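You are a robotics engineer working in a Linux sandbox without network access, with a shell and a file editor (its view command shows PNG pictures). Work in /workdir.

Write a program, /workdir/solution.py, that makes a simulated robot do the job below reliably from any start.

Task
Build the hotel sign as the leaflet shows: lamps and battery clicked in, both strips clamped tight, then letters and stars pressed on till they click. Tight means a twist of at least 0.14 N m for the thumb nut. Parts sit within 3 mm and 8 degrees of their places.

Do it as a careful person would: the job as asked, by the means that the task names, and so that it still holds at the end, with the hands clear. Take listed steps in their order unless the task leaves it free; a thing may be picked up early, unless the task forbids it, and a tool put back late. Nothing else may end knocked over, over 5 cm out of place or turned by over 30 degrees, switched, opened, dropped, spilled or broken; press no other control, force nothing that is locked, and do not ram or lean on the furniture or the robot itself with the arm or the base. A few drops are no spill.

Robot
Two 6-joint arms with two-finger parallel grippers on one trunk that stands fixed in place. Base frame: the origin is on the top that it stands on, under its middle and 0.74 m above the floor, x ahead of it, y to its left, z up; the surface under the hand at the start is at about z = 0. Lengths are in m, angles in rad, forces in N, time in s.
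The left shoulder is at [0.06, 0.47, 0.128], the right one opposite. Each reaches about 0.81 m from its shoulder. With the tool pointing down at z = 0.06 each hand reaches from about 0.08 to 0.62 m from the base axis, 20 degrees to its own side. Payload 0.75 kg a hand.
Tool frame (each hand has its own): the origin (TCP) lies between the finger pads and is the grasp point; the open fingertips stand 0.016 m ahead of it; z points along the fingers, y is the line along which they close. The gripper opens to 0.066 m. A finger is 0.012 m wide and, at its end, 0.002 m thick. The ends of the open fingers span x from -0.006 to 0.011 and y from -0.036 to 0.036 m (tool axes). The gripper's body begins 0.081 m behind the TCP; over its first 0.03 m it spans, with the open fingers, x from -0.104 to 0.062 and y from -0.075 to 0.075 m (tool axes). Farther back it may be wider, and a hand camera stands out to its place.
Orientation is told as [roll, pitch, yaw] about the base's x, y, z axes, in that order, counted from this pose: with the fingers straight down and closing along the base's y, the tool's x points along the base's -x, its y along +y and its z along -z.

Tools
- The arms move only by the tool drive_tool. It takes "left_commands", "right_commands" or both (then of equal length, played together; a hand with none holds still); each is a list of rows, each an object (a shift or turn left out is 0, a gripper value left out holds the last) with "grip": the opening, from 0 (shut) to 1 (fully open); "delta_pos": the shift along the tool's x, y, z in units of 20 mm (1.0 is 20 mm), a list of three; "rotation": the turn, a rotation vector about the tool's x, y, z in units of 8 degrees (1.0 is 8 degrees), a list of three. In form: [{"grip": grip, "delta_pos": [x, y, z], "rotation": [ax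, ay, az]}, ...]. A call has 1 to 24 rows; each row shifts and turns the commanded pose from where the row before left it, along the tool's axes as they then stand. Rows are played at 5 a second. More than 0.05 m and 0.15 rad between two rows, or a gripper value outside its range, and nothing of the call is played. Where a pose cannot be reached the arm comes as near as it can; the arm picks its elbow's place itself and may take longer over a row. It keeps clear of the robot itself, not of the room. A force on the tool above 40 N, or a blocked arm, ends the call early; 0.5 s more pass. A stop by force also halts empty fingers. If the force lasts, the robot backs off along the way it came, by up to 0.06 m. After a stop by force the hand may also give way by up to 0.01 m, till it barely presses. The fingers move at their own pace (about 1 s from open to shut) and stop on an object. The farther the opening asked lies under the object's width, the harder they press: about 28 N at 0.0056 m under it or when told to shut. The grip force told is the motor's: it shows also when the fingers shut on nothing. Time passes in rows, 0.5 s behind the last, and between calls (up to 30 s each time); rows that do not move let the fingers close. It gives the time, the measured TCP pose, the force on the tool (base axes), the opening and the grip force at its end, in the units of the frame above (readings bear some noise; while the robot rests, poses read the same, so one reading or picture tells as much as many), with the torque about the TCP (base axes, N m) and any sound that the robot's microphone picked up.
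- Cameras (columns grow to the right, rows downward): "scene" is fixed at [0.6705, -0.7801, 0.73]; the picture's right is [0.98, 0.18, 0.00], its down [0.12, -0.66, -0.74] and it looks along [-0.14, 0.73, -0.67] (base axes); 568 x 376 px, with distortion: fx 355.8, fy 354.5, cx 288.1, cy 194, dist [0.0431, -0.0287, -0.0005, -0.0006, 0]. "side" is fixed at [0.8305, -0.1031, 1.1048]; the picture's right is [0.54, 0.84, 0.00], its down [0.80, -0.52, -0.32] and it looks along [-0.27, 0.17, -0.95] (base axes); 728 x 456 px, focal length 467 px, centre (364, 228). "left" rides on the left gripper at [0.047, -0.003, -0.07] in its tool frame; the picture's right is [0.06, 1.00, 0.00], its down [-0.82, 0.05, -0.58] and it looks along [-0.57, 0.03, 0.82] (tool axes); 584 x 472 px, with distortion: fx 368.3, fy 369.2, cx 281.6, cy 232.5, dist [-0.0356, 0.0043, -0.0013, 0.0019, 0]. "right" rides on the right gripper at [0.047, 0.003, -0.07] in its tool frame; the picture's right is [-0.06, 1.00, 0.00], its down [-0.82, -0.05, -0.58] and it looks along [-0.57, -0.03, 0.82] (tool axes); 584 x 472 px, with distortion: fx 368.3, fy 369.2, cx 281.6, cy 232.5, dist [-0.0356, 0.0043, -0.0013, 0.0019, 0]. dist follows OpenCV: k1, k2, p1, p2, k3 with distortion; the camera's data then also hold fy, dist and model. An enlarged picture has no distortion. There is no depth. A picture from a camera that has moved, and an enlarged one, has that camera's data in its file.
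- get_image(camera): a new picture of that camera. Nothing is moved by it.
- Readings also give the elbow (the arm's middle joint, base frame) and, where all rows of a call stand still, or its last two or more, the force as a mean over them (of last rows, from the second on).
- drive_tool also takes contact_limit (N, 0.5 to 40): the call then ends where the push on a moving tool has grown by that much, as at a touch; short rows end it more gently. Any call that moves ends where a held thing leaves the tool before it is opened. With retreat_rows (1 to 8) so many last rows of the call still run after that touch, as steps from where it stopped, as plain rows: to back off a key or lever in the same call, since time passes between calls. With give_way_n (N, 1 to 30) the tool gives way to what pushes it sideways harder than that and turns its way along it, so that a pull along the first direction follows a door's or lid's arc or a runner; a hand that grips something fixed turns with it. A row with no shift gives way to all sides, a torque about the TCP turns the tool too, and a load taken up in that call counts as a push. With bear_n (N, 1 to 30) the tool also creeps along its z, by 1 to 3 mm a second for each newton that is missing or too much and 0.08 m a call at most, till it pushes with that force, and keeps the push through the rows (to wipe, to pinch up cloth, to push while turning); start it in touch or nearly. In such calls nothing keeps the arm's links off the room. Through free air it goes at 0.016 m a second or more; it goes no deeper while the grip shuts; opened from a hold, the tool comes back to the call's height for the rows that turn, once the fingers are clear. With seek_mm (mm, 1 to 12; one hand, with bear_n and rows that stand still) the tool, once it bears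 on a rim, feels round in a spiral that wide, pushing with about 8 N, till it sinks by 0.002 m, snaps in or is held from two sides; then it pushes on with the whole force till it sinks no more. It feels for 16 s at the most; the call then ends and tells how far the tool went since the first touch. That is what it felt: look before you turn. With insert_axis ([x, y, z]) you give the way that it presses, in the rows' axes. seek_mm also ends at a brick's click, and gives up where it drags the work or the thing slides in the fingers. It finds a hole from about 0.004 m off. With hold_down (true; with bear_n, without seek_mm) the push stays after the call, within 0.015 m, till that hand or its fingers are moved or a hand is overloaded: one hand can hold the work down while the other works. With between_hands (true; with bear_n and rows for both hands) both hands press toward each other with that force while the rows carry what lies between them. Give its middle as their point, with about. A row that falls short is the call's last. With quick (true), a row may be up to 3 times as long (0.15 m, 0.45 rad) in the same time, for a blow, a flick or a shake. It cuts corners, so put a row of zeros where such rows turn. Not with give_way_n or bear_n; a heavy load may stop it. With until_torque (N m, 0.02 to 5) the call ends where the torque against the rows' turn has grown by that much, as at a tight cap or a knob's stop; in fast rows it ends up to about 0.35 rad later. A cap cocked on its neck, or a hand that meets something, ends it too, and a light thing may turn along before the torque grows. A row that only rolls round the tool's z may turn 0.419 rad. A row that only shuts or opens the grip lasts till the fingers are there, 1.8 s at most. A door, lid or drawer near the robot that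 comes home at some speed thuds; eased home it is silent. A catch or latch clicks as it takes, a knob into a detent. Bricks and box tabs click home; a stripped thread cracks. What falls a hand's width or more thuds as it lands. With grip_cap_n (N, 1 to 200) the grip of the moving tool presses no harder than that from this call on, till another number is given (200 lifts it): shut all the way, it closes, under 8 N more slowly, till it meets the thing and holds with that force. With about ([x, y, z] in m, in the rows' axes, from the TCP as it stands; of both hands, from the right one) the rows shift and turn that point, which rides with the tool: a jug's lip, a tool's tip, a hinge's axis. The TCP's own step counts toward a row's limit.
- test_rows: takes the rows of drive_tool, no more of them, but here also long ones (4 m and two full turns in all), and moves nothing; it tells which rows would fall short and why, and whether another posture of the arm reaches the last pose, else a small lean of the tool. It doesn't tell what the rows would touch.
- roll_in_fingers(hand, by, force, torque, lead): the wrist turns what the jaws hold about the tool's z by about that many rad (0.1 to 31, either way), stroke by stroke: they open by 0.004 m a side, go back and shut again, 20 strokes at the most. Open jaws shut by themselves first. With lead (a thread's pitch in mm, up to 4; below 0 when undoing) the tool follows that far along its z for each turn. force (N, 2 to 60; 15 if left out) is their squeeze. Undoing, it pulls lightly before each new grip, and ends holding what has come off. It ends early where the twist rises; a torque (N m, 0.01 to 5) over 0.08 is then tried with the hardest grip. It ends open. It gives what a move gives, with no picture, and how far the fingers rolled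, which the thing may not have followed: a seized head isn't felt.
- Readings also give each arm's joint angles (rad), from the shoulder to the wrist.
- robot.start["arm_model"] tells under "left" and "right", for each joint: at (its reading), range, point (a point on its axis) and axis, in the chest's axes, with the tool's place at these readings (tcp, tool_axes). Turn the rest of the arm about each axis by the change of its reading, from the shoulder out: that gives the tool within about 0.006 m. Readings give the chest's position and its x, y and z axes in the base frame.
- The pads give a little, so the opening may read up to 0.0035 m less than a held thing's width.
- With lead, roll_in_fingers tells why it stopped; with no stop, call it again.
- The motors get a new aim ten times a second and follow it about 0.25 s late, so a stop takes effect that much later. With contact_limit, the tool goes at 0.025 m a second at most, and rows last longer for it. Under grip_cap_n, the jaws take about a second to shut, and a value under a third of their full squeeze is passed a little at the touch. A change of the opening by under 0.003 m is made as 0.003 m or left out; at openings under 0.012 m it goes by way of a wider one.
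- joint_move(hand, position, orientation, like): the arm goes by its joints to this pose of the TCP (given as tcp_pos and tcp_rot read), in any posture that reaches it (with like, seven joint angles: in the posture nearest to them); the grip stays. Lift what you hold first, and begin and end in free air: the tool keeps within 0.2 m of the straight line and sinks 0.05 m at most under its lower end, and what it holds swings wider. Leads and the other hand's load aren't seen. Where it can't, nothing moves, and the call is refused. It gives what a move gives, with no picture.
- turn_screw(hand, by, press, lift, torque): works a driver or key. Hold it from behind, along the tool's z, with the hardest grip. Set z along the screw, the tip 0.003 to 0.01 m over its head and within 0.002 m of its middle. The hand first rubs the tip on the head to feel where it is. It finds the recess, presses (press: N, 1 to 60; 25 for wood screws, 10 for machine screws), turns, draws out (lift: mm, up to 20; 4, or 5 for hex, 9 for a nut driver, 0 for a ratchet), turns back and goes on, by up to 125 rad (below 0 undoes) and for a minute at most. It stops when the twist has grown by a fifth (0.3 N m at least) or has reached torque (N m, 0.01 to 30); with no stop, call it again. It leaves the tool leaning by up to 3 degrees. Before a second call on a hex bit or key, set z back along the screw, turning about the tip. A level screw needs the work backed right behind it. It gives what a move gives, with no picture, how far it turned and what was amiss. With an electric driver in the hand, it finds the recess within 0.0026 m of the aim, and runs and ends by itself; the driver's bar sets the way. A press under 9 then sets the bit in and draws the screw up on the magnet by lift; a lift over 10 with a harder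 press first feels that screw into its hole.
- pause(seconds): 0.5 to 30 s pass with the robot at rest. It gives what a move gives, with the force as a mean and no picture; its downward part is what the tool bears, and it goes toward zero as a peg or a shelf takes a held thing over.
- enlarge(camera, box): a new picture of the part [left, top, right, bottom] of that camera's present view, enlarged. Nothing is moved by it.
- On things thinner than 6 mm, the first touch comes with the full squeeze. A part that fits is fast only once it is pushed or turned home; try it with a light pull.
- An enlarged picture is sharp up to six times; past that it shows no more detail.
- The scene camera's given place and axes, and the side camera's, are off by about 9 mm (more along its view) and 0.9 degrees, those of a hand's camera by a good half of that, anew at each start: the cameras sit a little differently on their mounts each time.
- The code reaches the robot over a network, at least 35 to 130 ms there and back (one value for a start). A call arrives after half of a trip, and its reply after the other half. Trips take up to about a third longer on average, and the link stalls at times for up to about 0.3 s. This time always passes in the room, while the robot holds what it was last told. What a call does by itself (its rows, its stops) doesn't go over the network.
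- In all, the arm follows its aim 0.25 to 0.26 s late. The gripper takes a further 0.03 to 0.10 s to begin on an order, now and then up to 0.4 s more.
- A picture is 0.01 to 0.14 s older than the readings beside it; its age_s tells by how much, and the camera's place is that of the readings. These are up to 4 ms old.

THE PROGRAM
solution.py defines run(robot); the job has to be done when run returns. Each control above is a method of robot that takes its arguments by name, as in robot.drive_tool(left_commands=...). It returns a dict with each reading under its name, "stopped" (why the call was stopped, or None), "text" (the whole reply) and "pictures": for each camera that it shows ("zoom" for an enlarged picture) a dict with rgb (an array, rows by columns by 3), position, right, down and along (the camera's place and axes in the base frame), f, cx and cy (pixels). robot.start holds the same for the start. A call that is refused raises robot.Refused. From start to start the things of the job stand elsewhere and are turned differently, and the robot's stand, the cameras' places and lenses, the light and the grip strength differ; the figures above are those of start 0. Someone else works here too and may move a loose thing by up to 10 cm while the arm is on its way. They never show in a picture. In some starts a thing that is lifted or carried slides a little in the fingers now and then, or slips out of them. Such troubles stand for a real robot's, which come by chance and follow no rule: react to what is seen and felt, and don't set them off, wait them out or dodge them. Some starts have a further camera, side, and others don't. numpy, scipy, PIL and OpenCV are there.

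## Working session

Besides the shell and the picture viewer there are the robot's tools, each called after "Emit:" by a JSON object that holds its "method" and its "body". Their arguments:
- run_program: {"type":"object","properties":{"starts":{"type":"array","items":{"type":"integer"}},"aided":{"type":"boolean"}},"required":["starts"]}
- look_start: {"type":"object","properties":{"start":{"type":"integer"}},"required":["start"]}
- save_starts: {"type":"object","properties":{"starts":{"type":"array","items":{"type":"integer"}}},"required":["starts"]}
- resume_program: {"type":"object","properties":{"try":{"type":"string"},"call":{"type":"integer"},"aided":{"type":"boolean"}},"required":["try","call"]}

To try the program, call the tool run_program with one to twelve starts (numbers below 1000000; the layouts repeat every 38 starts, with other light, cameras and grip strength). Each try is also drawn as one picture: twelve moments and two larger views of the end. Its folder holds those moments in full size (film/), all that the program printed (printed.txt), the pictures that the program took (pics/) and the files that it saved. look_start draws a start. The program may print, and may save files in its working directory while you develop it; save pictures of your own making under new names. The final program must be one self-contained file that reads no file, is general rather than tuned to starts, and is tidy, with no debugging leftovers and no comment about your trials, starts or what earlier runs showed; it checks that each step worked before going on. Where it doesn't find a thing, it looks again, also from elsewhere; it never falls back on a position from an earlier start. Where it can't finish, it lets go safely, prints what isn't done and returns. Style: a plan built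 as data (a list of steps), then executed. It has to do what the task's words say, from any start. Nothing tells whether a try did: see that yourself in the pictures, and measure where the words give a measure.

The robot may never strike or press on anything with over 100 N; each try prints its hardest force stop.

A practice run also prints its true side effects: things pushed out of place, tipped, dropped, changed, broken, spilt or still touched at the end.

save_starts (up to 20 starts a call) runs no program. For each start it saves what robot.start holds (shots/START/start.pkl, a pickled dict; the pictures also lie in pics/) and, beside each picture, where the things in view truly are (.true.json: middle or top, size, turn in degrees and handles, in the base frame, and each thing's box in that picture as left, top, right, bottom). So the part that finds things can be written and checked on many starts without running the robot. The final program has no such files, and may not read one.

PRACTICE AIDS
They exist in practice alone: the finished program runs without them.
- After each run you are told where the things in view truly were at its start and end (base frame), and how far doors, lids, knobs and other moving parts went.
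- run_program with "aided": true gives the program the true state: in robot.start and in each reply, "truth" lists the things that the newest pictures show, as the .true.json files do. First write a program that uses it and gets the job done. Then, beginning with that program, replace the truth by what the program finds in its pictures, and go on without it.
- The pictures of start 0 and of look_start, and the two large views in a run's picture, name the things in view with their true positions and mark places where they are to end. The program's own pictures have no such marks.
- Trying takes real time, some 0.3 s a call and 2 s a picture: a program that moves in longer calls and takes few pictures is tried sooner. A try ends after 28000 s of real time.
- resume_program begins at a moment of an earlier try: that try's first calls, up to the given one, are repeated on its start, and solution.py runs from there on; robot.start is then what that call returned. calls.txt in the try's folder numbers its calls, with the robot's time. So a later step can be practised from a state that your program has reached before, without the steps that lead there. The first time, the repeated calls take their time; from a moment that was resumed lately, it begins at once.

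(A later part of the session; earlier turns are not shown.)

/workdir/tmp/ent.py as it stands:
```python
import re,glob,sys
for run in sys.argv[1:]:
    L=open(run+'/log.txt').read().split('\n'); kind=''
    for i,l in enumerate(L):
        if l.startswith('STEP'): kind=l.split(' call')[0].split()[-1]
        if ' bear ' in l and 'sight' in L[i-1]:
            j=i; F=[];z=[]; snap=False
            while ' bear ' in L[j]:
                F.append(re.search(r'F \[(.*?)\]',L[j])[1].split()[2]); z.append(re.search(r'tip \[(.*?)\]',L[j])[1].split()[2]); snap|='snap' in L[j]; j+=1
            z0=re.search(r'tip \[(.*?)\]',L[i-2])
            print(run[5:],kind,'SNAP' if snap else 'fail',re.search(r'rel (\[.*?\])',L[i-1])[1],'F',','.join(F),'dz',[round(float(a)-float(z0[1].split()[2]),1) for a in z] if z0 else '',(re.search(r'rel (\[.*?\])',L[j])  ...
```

```bash
cd /workdir && ls runs/028_start8/film | tail -5 && export PYTHONPATH=$PYTHONPATH:. && cat > tmp/ends.py <<'EOF'
import sys,glob,cv2,numpy as np
ims=[]
for r in sys.argv[1:]:
    f=sorted(glob.glob(r+'/v*_kept.jpg'))
    film=cv2.imread(r+'/film.png'); print(r,film.shape)
EOF
python3 tmp/ends.py runs/028_start8; python3 tmp/ent.py runs/028_* | cut -c1-250
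```

```text
07_1058s.png
08_1310s.png
09_1615s.png
10_2201s.png
11_2500s.png
runs/028_start8 (1000, 1280, 3)
028_start15 lamp SNAP [-0.   0.1  6.   0.6  0.4 -0.3] F 9.9,16.5,4.7 dz [-1.0, -6.0, -5.7] 
028_start15 lamp SNAP [-0.3  0.2  5.6  0.2 -0.4 -0.1] F 8.6,15.4,20.,1.8 dz [0.3, -2.0, -5.1, -5.0] 
028_start15 lamp SNAP [ 0.9  0.9  6.9  0.8 -0.8 -0.2] F 6.3,17.9,20.2,38.7,1.2 dz [0.2, -0.7, -4.4, -6.6, -6.1] 
028_start15 lamp fail [-1.5 -0.6  6.7 -0.2 -1.3 -0. ] F 15.,2.9 dz [-0.1, -0.2] [-1.7 -0.7  6.6 -0.3 -1.5  0.1]
028_start15 lamp SNAP [-0.7 -0.5  8.  -0.5 -1.7 -0.1] F 7.6,16.7,3.4 dz [-3.7, -8.4, -9.0] 
028_start15 battery SNAP [-0.   1.2  4.8  0.9 -0.3  0.3] F 13.2,13.4,19.3,4.1 dz [-1.0, -1.0, -5.3, -6.1] 
028_start15 H SNAP [-0.2 -0.3  2.7  0.5 -0.  -0.3] F 9.7,17.2,7. dz [-1.2, -3.2, -2.4] 
028_start15 O SNAP [-0.6  0.8  5.6  0.1 -1.3  0.1] F 9.2,13.,28.2,5. dz [-0.4, -5.1, -5.8, -6.3] 
028_start15 T SNAP [ 0.1 -0.3  5.7  0.8 -0.7  0.3] F 7.,23.8,4.3 dz [-5.4, -5.7, -5.7] 
028_start15 E SNAP [ 0.2 -0.2  3.3 -0.3  0.3 -0.1] F 6.8,18.2,1.7 dz [-2.2, -2.9, -3.0] 
028_start15 L fail [-1.3 -3.8  5.7 -8.8  5.2  1.5] F 11.1,4.5 dz [-0.2, -0.1] [-1.8 -3.8  5.3 -8.8  7.1  1.7]
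028_start15 L fail [-0.4 -0.4  7.2  1.1  0.5  0. ] F 9.6,13.8,27.9,1.5 dz [-0.9, -2.4, -2.7, -2.0] [-1.8 -1.   6.1  1.5  1.5  0.7]
028_start15 L fail [ 0.1  0.6  6.2  1.8  1.1 -0. ] F 10.6,18.1,23.9,0.4 dz [0.1, 0.0, 0.8, 1.1] [-1.1  0.7  6.8  2.   0.1  0.2]
028_start15 L fail [-0.2  1.4  6.8  0.6  0.2  0. ] F 12.5,17.7,20.2,1. dz [-0.1, 0.2, -0.2, 0.4] [-0.8  1.6  7.3  0.9 -0.6  0.2]
028_start15 L fail [-1.5 -1.7  6.1 -0.1 -0.   0.1] F 12.9,18.1,22.8,1. dz [-0.6, 0.1, -0.7, 0.2] [-1.5 -2.3  6.6  0.1 -0.7  0.2]
028_start15 L fail [-1.   0.3  6.3  1.1 -0.4  0.1] F 10.6,17.5,25.4,0.5 dz [0.3, -0.2, 0.3, 1.1] [-2.2 -0.   7.   1.1 -0.4  0.3]
028_start15 L fail [ 2.2 -0.4  7.1  0.4 -1.9 -0.3] F 10.3,17.9,24.4,0.3 dz [-0.2, 0.1, -0.4, 0.6] [ 2.5 -0.1  7.6  0.6 -1.6  0.2]
028_start15 L fail [-1.2 -0.7  6.3  0.8 -0.2 -0.3] F 9.3,20.3,23.3,2.3 dz [0.1, -0.4, -0.4, 0.2] [-1.4 -0.7  6.2  0.9 -0.9  0. ]
028_start15 L fail [ 2.   2.   7.5  1.2 -1.7 -0.4] F 12.5,4.2 dz [0.1, -0.5] [ 2.   2.   7.6  1.2 -1.5 -0.5]
028_start15 L fail [-0.3  0.9  6.6  1.5 -0.8 -0.2] F 11.9,14.3,24.2,0.1 dz [-0.1, -0.3, 0.3, 0.6] [-1.5  0.4  7.   1.4 -1.3  0.1]
028_start15 L SNAP [ 0.4 -0.   4.4 -0.2 -0.9 -0. ] F 3.5,15.9,26.,0.2 dz [-1.9, -2.9, -3.7, -3.7] 
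028_start15 star SNAP [-0.3 -0.8  5.   0.5  2.1 -0.4] F 4.2,21.1,-0.7 dz [-2.0, -3.5, -3.2] 
028_start15 star fail [ 0.1  1.2  6.5  2.   0.9 -0. ] F 11.8,19.1,20.5,1.9 dz [1.1, 0.3, -1.5, 0.8] [ 0.7  1.5  6.5  2.5  0.8 -0.9]
028_start15 star fail [1.6 1.4 6.7 3.2 1.7 0.2] F 13.4,8.6 dz [0.1, 0.3] [1.6 1.4 6.8 3.2 1.8 0.2]
028_start15 star SNAP [ 0.7  0.3  1.6  1.4 -0.2 -0. ] F 8.2,22.1,3.6 dz [0.0, -0.3, -0.7] 
028_start15 star SNAP [-1.1 -0.6  2.8  0.2  1.7  0.1] F 7.5,16.1,2.7 dz [-1.0, -2.5, -2.5] 
028_start16 lamp SNAP [-0.1 -0.4  7.5 -0.2 -0.5  0.1] F 11.,12.4,25.6,1.5 dz [-1.0, -5.0, -6.1, -6.2] 
028_start16 lamp SNAP [-0.2  0.   5.5  2.1 -0.   0.1] F 12.1,13.8,30.8,1.6 dz [0.5, -4.2, -6.2, -6.1] 
028_start16 lamp fail [ 2.1  1.5  7.1  0.1 -0.  -0. ] F 15.6,2.4 dz [0.9, 0.8] [2.1 1.5 7.2 0.2 0.4 0.1]
028_start16 lamp SNAP [ 0.   1.   6.8 -0.5  0.7  0.1] F 8.8,18.5,3.4 dz [-1.6, -7.3, -6.7] 
028_start16 lamp SNAP [-0.2  1.2  6.2  0.2  0.4  0.3] F 6.8,15.7,18.3,1. dz [0.6, -1.8, -6.5, -6.0] 
028_start16 battery SNAP [-0.1 -0.   6.3 -0.7 -0.4  0.1] F 10.8,13.7,29.6,-1.4 dz [-0.5, -4.2, -5.9, -6.0] 
028_start16 H SNAP [ 0.   0.5  6.   0.6 -2.1  0.2] F 6.1,23.4,2.7 dz [-5.3, -5.7, -6.3] 
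028_start16 O SNAP [ 0.5 -0.   5.6 -0.9  0.1  0.1] F 5.9,23.3,1.8 dz [-3.9, -5.2, -4.6] 
028_start16 T fail [-0.2 -0.2  8.4 -0.3 -0.3 -0.5] F 13.6,19.5,19.8,3.6 dz [0.3, -1.3, -2.4, -2.2] [-0.2 -0.9  7.6 -0.3 -0.6 -0.6]
028_start16 T SNAP [-0.4  0.7  6.7  0.7 -1.1  0.1] F 6.9,21.9,4.1 dz [-3.9, -8.9, -7.3] 
028_start16 E fail [-1.5 -0.9  5.8  0.3 -1.1  0. ] F 11.,4.3 dz [0.7, 0.9] [-1.5 -1.   5.8 -0.1 -1.  -0.4]
028_start16 E fail [-1.1 -0.7  6.   0.6 -1.8 -0.2] F 14.,17.4,24.4,1.9 dz [-1.0, -1.7, -2.3, -3.9] [-0.6 -0.2  3.6  0.   7.5 -0.2]
028_start16 E SNAP [-1.  -0.1  3.7  0.1  1.1  0. ] F 15.1,15.9,24.1,3.2 dz [-3.1, -3.5, -4.2, -4.3] 
028_start16 L SNAP [ 0.1  0.   3.  -0.2  0.4 -0.2] F 12.8,16.6,8.7 dz [-1.5, -2.7, -1.7] 
028_start16 star fail [-0.9 -0.2  7.   0.   1.2  0.1] F 10.,20.5,25.9,-0.7 dz [-0.5, -1.1, -1.9, -1.5] [ 0.   0.2  6.5  0.4  1.2 -0.3]
028_start16 star SNAP [ 0.3  0.4  2.6 -0.1  1.2  0.4] F 5.7,1.1 dz [-1.0, -1.0] 
028_start16 star SNAP [-1.3 -0.2  7.8  0.2 -0.1 -0.1] F 6.6,16.6,6.3 dz [-5.8, -6.2, -6.2] 
028_start16 star fail [-0.8  0.2  8.6 -3.   3.1 -0.3] F 13.5,12.8,23.3,-1.1 dz [1.9, 0.7, 1.2, 0.9] [-0.9 -0.1  8.6 -2.4  2.4 -0.2]
028_start16 star SNAP [ 0.3 -0.4  3.  -0.8  0.7  0.3] F 13.5,3.3 dz [-0.1, -0.1] 
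028_start4 lamp fail [ 0.6  1.9  7.5  0.4  0.5 -0.1] F 15.4,1.2 dz [-0.5, -0.5] [ 0.5  2.   7.5  0.4  0.6 -0. ]
028_start4 lamp fail [ 1.4  1.8  7.5 -0.   0.5 -0. ] F 9.2,5.4 dz [0.3, 0.3] [1.8 2.1 7.5 0.  0.6 0.1]
028_start4 lamp SNAP [-0.5  0.3  6.7 -0.6  1.2 -0.2] F 12.9,14.5,7.3 dz [-3.5, -6.6, -6.6] 
028_start4 lamp SNAP [-0.1  0.5  6.5  0.2 -0.2  0.1] F 12.2,16.6,3.5 dz [-1.2, -5.9, -5.8] 
028_start4 lamp SNAP [ 0.   0.8  6.4  0.4 -0.2  0.3] F 10.,15.2,25.4,5.6 dz [0.3, -2.9, -5.6, -5.6] 
028_start4 lamp SNAP [ 0.2 -0.1  6.1 -0.2 -0.  -0.4] F 7.7,18.1,4. dz [-1.8, -7.5, -7.5] 
028_start4 battery fail [-1.8 -1.2  6.4 -0.4  0.5  0. ] F 13.,5.4 dz [1.5, 1.4] [-1.7 -1.3  6.4 -0.5  0.3  0.1]
028_start4 battery fail [ 1.8 -0.1  6.2 -0.1 -0.5 -0.4] F 14.7,4.5 dz [0.6, -0.4] [ 0.1 -0.2  5.5 -0.2 -0.4 -0.5]
028_start4 battery SNAP [-0.   1.   5.6 -0.2 -0.5 -0.1] F 11.3,13.5,25.2,6.1 dz [-1.4, -4.1, -5.8, -6.1] 
028_start4 H fail [ 1.6  0.3  6.7 -0.2 -1.1 -0.2] F 12.8,3. dz [-0.6, -0.6] [ 1.7  0.3  6.7  0.2 -1.2  0.3]
028_start4 H SNAP [ 0.3 -0.2  3.   0.5 -0.9 -0.1] F 12.4,16.,21.,5.3 dz [-1.5, -2.3, -3.6, -3.4] 
028_start4 O fail [0.8 0.6 5.7 1.2 2.5 0.2] F 10.2,15.5,28.,0.6 dz [0.2, 0.2, 0.9, 1.4] [1.3 0.9 5.8 1.2 3.7 0.2]
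028_start4 O fail [ 0.9  0.9  6.8  0.4  0.4 -0.2] F 9.3,16.,31.1,5.1 dz [0.6, -1.0, -0.6, -0.2] [ 1.5  1.1  5.8  0.7  0.8 -0.3]
028_start4 O fail [ 1.1 -0.2  5.9  0.6  1.2 -0.1] F 9.2,22.1,27.4,2.1 dz [0.2, -0.5, -1.1, 0.0] [ 1.  -0.   5.8  0.7  0.9 -0.1]
028_start4 O fail [ 0.8  1.7  5.9  0.8  1.1 -0.2] F 14.3,12.3,25.8,6.8 dz [1.9, 1.5, 0.5, 0.9] [ 0.3  1.3  5.9  0.8  1.3 -0.2]
028_start4 O fail [-0.9 -1.1  6.1  0.2  2.9 -0.2] F 9.7,20.6,28.2,2.3 dz [-1.5, -1.7, -2.6, -3.8] [-0.5  0.2  3.9  0.1  3.2 -0.4]
028_start4 O SNAP [-1.   0.3  5.2  0.7  0.2 -0.1] F 11.1,17.7,2.8 dz [-5.9, -6.1, -6.3] 
028_start4 T fail [-1.5  0.2  8.9 -0.4  0.3 -0.1] F 13.9,14.2,21.6,3.1 dz [-0.3, -0.6, -1.5, -0.6] [-1.5  1.2  6.7 -0.4  0.6 -0.1]
028_start4 T SNAP [-0.9 -0.3  6.1 -1.5  1.   0.2] F 5.5,23.6,-0. dz [-3.7, -4.7, -5.8] 
028_start4 E SNAP [ 0.5 -0.4  5.9 -0.3 -0.5  0. ] F 5.1,14.6,31.4,4.9 dz [-2.4, -5.3, -6.5, -6.4] 
028_start4 L SNAP [ 1.1  1.1  3.2  0.7 -1.1 -0.5] F 8.7,20.3,1.5 dz [-0.2, -1.3, -1.3] 
028_start4 star SNAP [-0.1 -0.7  4.9 -0.8  0.2 -0.2] F 5.1,19.4,2.2 dz [-3.3, -4.7, -4.2] 
028_start4 star SNAP [-1.2  0.3  7.1  3.2 -1.2 -0.5] F 14.8,12.5,1.3 dz [-0.6, -8.0, -8.0] 
028_start4 star SNAP [ 0.7 -0.6  2.6 -0.2 -0.1  0. ] F 7.1,19.4,-0.2 dz [-1.0, -2.2, -2.0] 
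028_start6 lamp SNAP [-0.4  0.5  6.5  0.4  1.4 -0. ] F 13.1,17.,1.6 dz [-0.8, -5.3, -5.2] 
028_start6 lamp SNAP [ 0.   0.8  5.9 -0.3  0.6  0.5] F 14.4,17.8,17.5,3.5 dz [-1.4, -1.4, -6.6, -6.6] 
028_start6 lamp SNAP [ 0.1 -0.4  5.8  0.1  0.6  0.4] F 10.,17.6,28.6,-1. dz [-0.5, -4.5, -6.6, -7.5] 
028_start6 lamp SNAP [-0.1  1.1  6.6  0.1 -0.1 -0.2] F 10.2,14.1,5.7 dz [-1.3, -6.1, -6.7] 
028_start6 battery SNAP [0.  0.7 5.8 0.8 0.2 0.1] F 8.4,15.8,19.1,2.7 dz [0.3, -0.1, -5.8, -5.8] 
028_start6 H SNAP [ 0.2 -0.5  5.8 -0.8  0.1  0.4] F 3.2,22.3,3.8 dz [-3.0, -6.0, -6.0] 
028_start6 O SNAP [-0.5  0.5  5.6 -0.  -0.2  0.2] F 9.1,19.2,4.6 dz [-6.3, -6.9, -7.5] 
028_start6 T SNAP [ 0.5  0.3  3.2  0.1 -0.5  0.1] F 11.9,19.9,4.7 dz [-4.0, -4.7, -5.3] 
028_start6 E SNAP [-0.7 -0.1  2.8 -0.   1.5 -0. ] F 10.7,15.7,3.5 dz [-0.7, -1.3, -1.3] 
028_start6 L SNAP [ 0.2  0.4  3.4 -0.  -0.1  0.1] F 12.2,15.3,5.4 dz [-2.0, -2.9, -3.4] 
028_start6 star SNAP [ 0.3 -0.2  5.6  0.2 -0.7 -0.2] F 14.9,15.,4.1 dz [-3.2, -5.7, -5.5] 
028_start6 star SNAP [-0.5 -0.2  3.5  0.8 -0.8 -0.1] F 10.7,3.3 dz [-2.1, -2.1] 
028_start6 star SNAP [ 0.4  0.6  3.2  0.9 -1.2  0.2] F 10.8,4. dz [-1.0, -1.0] 
028_start8 lamp SNAP [1.  0.8 6.8 0.7 0.9 0.1] F 11.2,14.9,27.2,5.1 dz [-0.4, -4.2, -6.1, -6.1] 
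028_start8 lamp SNAP [ 0.   0.4  6.3  0.3 -0.9 -0.2] F 12.,14.2,2.4 dz [0.0, -4.2, -4.0] 
028_start8 lamp SNAP [ 0.3 -0.1  6.1 -0.  -0.6 -0.1] F 12.7,14.9,8.1 dz [-2.2, -5.2, -6.1] 
028_start8 lamp fail [ 1.3  0.5  6.6 -0.1  0.1  0.2] F 12.8,17.9,20.8,-1.1 dz [-0.8, -0.7, -0.1, -1.0] [-0.4  0.4  6.4  0.1  0.9  0.2]
028_start8 lamp SNAP [-0.4 -0.2  6.4 -0.1  1.6  0.1] F 12.6,14.2,21.3,3.2 dz [-2.6, -3.5, -7.2, -6.5] 
028_start8 battery SNAP [-0.   0.9  5.1  0.5  0.2  0. ] F 7.6,16.4,20.6,4.5 dz [0.1, -0.7, -5.4, -5.7] 
028_start8 H SNAP [-0.6 -0.8  6.  -1.6  1.9  0. ] F 6.4,17.3,28.6,-1.4 dz [-0.2, -5.2, -7.6, -7.6] 
028_start8 O fail [ 0.6 -0.9  5.3  0.1  0.1 -0.2] F 13.2,15.3,27.5,2.9 dz [0.6, 0.6, 0.6, 1.2] [ 0.9 -1.3  5.2  0.1 -0.1 -0.2]
028_start8 O SNAP [ 0.2  0.4  2.   0.1  0.2 -0.2] F 11.3,17.6,24.8,8.8 dz [-1.8, -1.8, -3.0, -3.0] 
028_start8 T fail [ 1.8 -1.3  5.7 -1.6 -2.9  0.4] F 11.4,6.6 dz [-2.1, -1.5] [ 1.2 -1.   3.2 -1.3 -1.8  0.2]
028_start8 E fail [-1.4 -0.5  6.8 -0.8  0.7 -0.4] F 11.2,20.8,26.6,-1.9 dz [-0.5, -1.2, -1.6, 0.5] [-2.4 -1.6  7.8 -1.   1.3 -0.6]
028_start8 E SNAP [-0.1 -0.4  2.2 -0.6  1.2 -0.4] F 12.9,17.2,20.6,1.3 dz [-0.5, -0.5, -2.6, -2.0] 
028_start8 L fail [-0.2  0.3  6.9  0.1  0.   0.1] F 6.5,23.5,27.8,31.6,36.5,1.5 dz [-4.1, -4.9, -4.3, -4.9, -4.6, -4.5] [-0.9 -0.7  3.5  0.4 -0.7  0.4]
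028_start8 L fail [-0.7 -0.9  6.4  0.1  0.3 -0.3] F 10.4,18.1,19.2,34.5,38.8,2.3 dz [-4.3, -6.8, -9.3, -11.5, -9.3, -9.6] [-0.3 -0.1  2.8  0.6  1.   0. ]
028_start8 L fail [ 0.7  0.4  7.2 -0.5 -0.5  0.2] F 9.6,19.6,24.,37.7,39.7,1.7 dz [-1.8, -3.4, -9.6, -10.3, -9.6, -8.7] [-3.5 -2.  -1.3 -0.1 -0.3 -0.1]
028_start8 L fail [-0.7 -0.1  7.3 -0.4  0.5  0.1] F 6.4,19.6,22.5,26.,38.3,3.5 dz [-4.1, -7.0, -8.7, -11.9, -11.0, -10.9] [-0.5 -0.6  2.5 -0.7  0.7  0.2]
028_start8 star SNAP [ 0.3  0.2  5.   0.7 -0.6  0.2] F 6.6,22.,6. dz [-3.8, -5.6, -5.6] 
028_start8 star fail [ 1.6 -1.2  6.8  1.6  1.1 -0.3] F 13.7,0.9 dz [1.7, 1.6] [ 1.4 -1.1  7.3  1.8  0.7 -0.3]
028_start8 star SNAP [-1.1  0.9  6.4  2.1  0.9  0.3] F 5.7,17.4,6.3 dz [-4.5, -5.5, -5.5] 
028_start8 star fail [ 1.7  1.5  7.2 -2.7 -2.1 -4.5] F 12.9,5.6 dz [0.9, 0.2] [ 1.6  1.5  7.3 -2.7 -2.3 -4.3]
028_start8 star SNAP [ 0.7  0.2  5.9 -0.8 -0.4 -0.2] F 5.2,21.4,-0.7 dz [-4.8, -5.4, -5.9] 
028_start9 lamp SNAP [ 0.2 -0.7  6.6 -0.1  0.1 -0.1] F 13.2,15.,5.1 dz [-2.4, -6.9, -6.5] 
028_start9 lamp SNAP [ 0.2 -0.4  5.8 -0.1 -0.1  0. ] F 12.3,17.9,20.5,4.6 dz [-3.4, -3.6, -6.6, -5.7] 
028_start9 lamp SNAP [0.1 0.7 6.1 0.6 0.3 0.1] F 10.,15.2,24.,6. dz [-0.2, -4.0, -6.3, -5.2] 
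028_start9 lamp SNAP [-0.5 -0.1  5.8 -0.  -0.7  0. ] F 10.,14.4,24.6,5.2 dz [-1.9, -4.9, -7.2, -7.3] 
028_start9 battery SNAP [ 0.2 -0.2  5.9  0.3 -0.3  0. ] F 8.,14.2,21.5,0.8 dz [-0.5, -1.8, -7.0, -7.0] 
028_start9 H SNAP [ 0.3 -0.6  3.9 -0.5 -0.7 -0.1] F 3.6,23.4,3.4 dz [-3.0, -4.8, -3.7] 
028_start9 O SNAP [ 0.1 -0.2  4.7 -0.3 -2.5  0.1] F 7.,23.5,5.6 dz [-4.5, -6.4, -5.7] 
028_start9 T fail [-0.3 -0.9  4.9  0.1 -0.1  0.1] F 13.9,15.5,21.2,22.7,36.5,9.8 dz [-1.0, -1.1, -0.9, -5.9, -13.2, -13.2] [ 6.4 -0.8 -2.5  0.1 -3.3 -1.1]
028_start9 T fail [ 1.4  0.9  7.1 -0.7 -2.   0.3] F 13.8,2. dz [0.4, 0.3] [ 1.4  0.8  7.1 -1.  -2.2  0.2]
028_start9 T fail [-1.8 -0.4  7.2 -1.2 -1.  -0. ] F 15.,6.4 dz [1.0, 1.3] [-2.2 -0.5  7.3 -1.5 -0.4 -0.2]
028_start9 T fail [ 1.2  1.2  7.2 -1.4 -3.7 -0.2] F 12.7,7.8 dz [0.3, 0.1] [ 1.   1.2  7.1 -1.8 -3.9 -0.2]
028_start9 T SNAP [ 0.2  0.1  4.5  0.5 -0.1  0.2] F 5.4,23.4,5.3 dz [-4.2, -5.7, -4.7] 
028_start9 E SNAP [ 0.5  0.2  2.   0.2 -0.7  0.1] F 10.7,15.4,29.8,1.1 dz [0.0, -0.4, -1.2, -0.3] 
028_start9 L SNAP [ 1.   0.8  3.9  0.  -0.4 -0.3] F 7.3,20.1,0.5 dz [-1.4, -2.9, -2.4] 
028_start9 star SNAP [-0.2  0.7  3.2  0.1  0.1 -0.2] F 8.1,19.2,2.2 dz [-2.8, -4.0, -4.1] 
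028_start9 star SNAP [-0.3 -0.2  2.1  0.9  0.1 -0.2] F 13.2,-0.2 dz [-1.5, -0.4] 
028_start9 star SNAP [-0.   0.3  6.3  0.5  0.7  0.1] F 4.8,15.7,3.8 dz [-2.7, -5.1, -5.1] 
```

View /workdir/runs/028_start8/film.png

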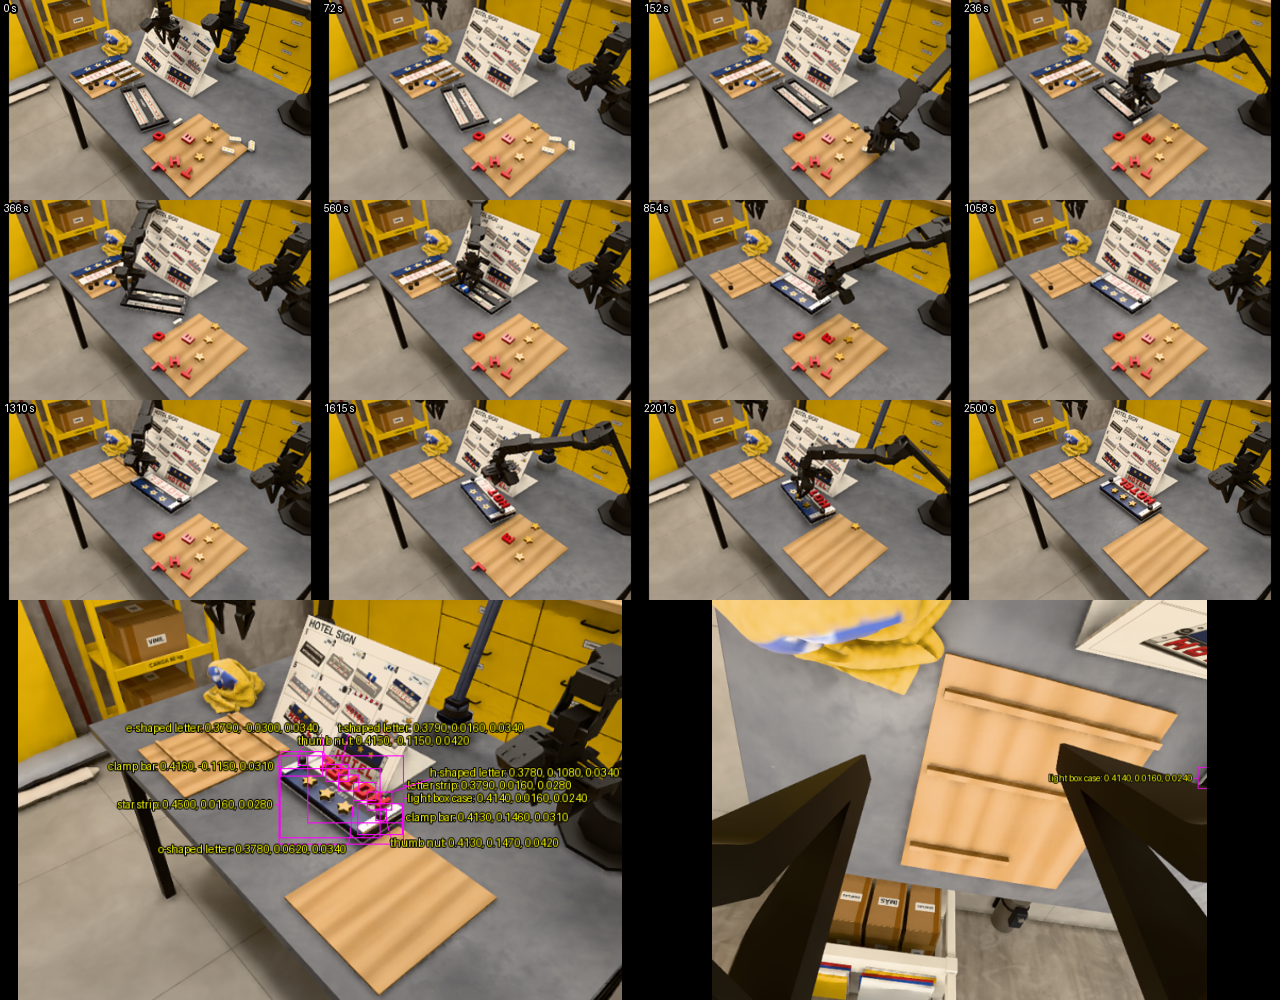

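```bash
cd /workdir; ls runs | tail -8; wc -l src/*.py; for s in 8 15 16 4 6 9; do echo == $s; grep -n "TROUBLE" runs/028_start$s/log.txt | cut -c1-200; done
```

```text
027_start7
027_start8
028_start15
028_start16
028_start4
028_start6
028_start8
028_start9
   117 src/a_math.py
   132 src/b_shape.py
   236 src/c_view.py
   155 src/d_models.py
   313 src/e_hand.py
   269 src/f_world.py
   204 src/g_scout.py
   387 src/h_plan.py
   481 src/i_build.py
    60 src/j_run.py
  2354 total
== 8
193:!!! TROUBLE in pick no way is seen to bring the lamp to its place v066
219:!!! TROUBLE in pick no way is seen to bring the lamp to its place v072
247:!!! TROUBLE in pick no way is seen to bring the lamp to its place v078
275:!!! TROUBLE in pick no way is seen to bring the lamp to its place v084
303:!!! TROUBLE in pick no way is seen to bring the lamp to its place v090
331:!!! TROUBLE in pick no way is seen to bring the lamp to its place v096
977:!!! TROUBLE in enter the nut doesn't go on v340
1162:!!! TROUBLE in pick the O doesn't lie as it seemed to v395
1422:!!! TROUBLE in see_laid the L hasn't come down on its seat v469
1527:!!! TROUBLE in see_laid the L hasn't come down on its seat v490
1642:!!! TROUBLE in see_laid the L hasn't come down on its seat v515
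1844:!!! TROUBLE in fetch the star doesn't get into a hand that reaches its place v568
1944:!!! TROUBLE in see_load the star has slipped out of the fingers v586
== 15
124:!!! TROUBLE in see_thing the lamp isn't where it was v040
740:!!! TROUBLE in enter the nut doesn't go on v275
1286:!!! TROUBLE in enter the L doesn't go on v459
== 16
475:!!! TROUBLE in fetch the bar lies badly in the fingers v155
== 4
823:!!! TROUBLE in see_thing the O isn't where it was v267
== 6
921:!!! TROUBLE in see_load the star can't be made out in the fingers v305
== 9
734:!!! TROUBLE in see_laid the T hasn't come down on its seat v241
```

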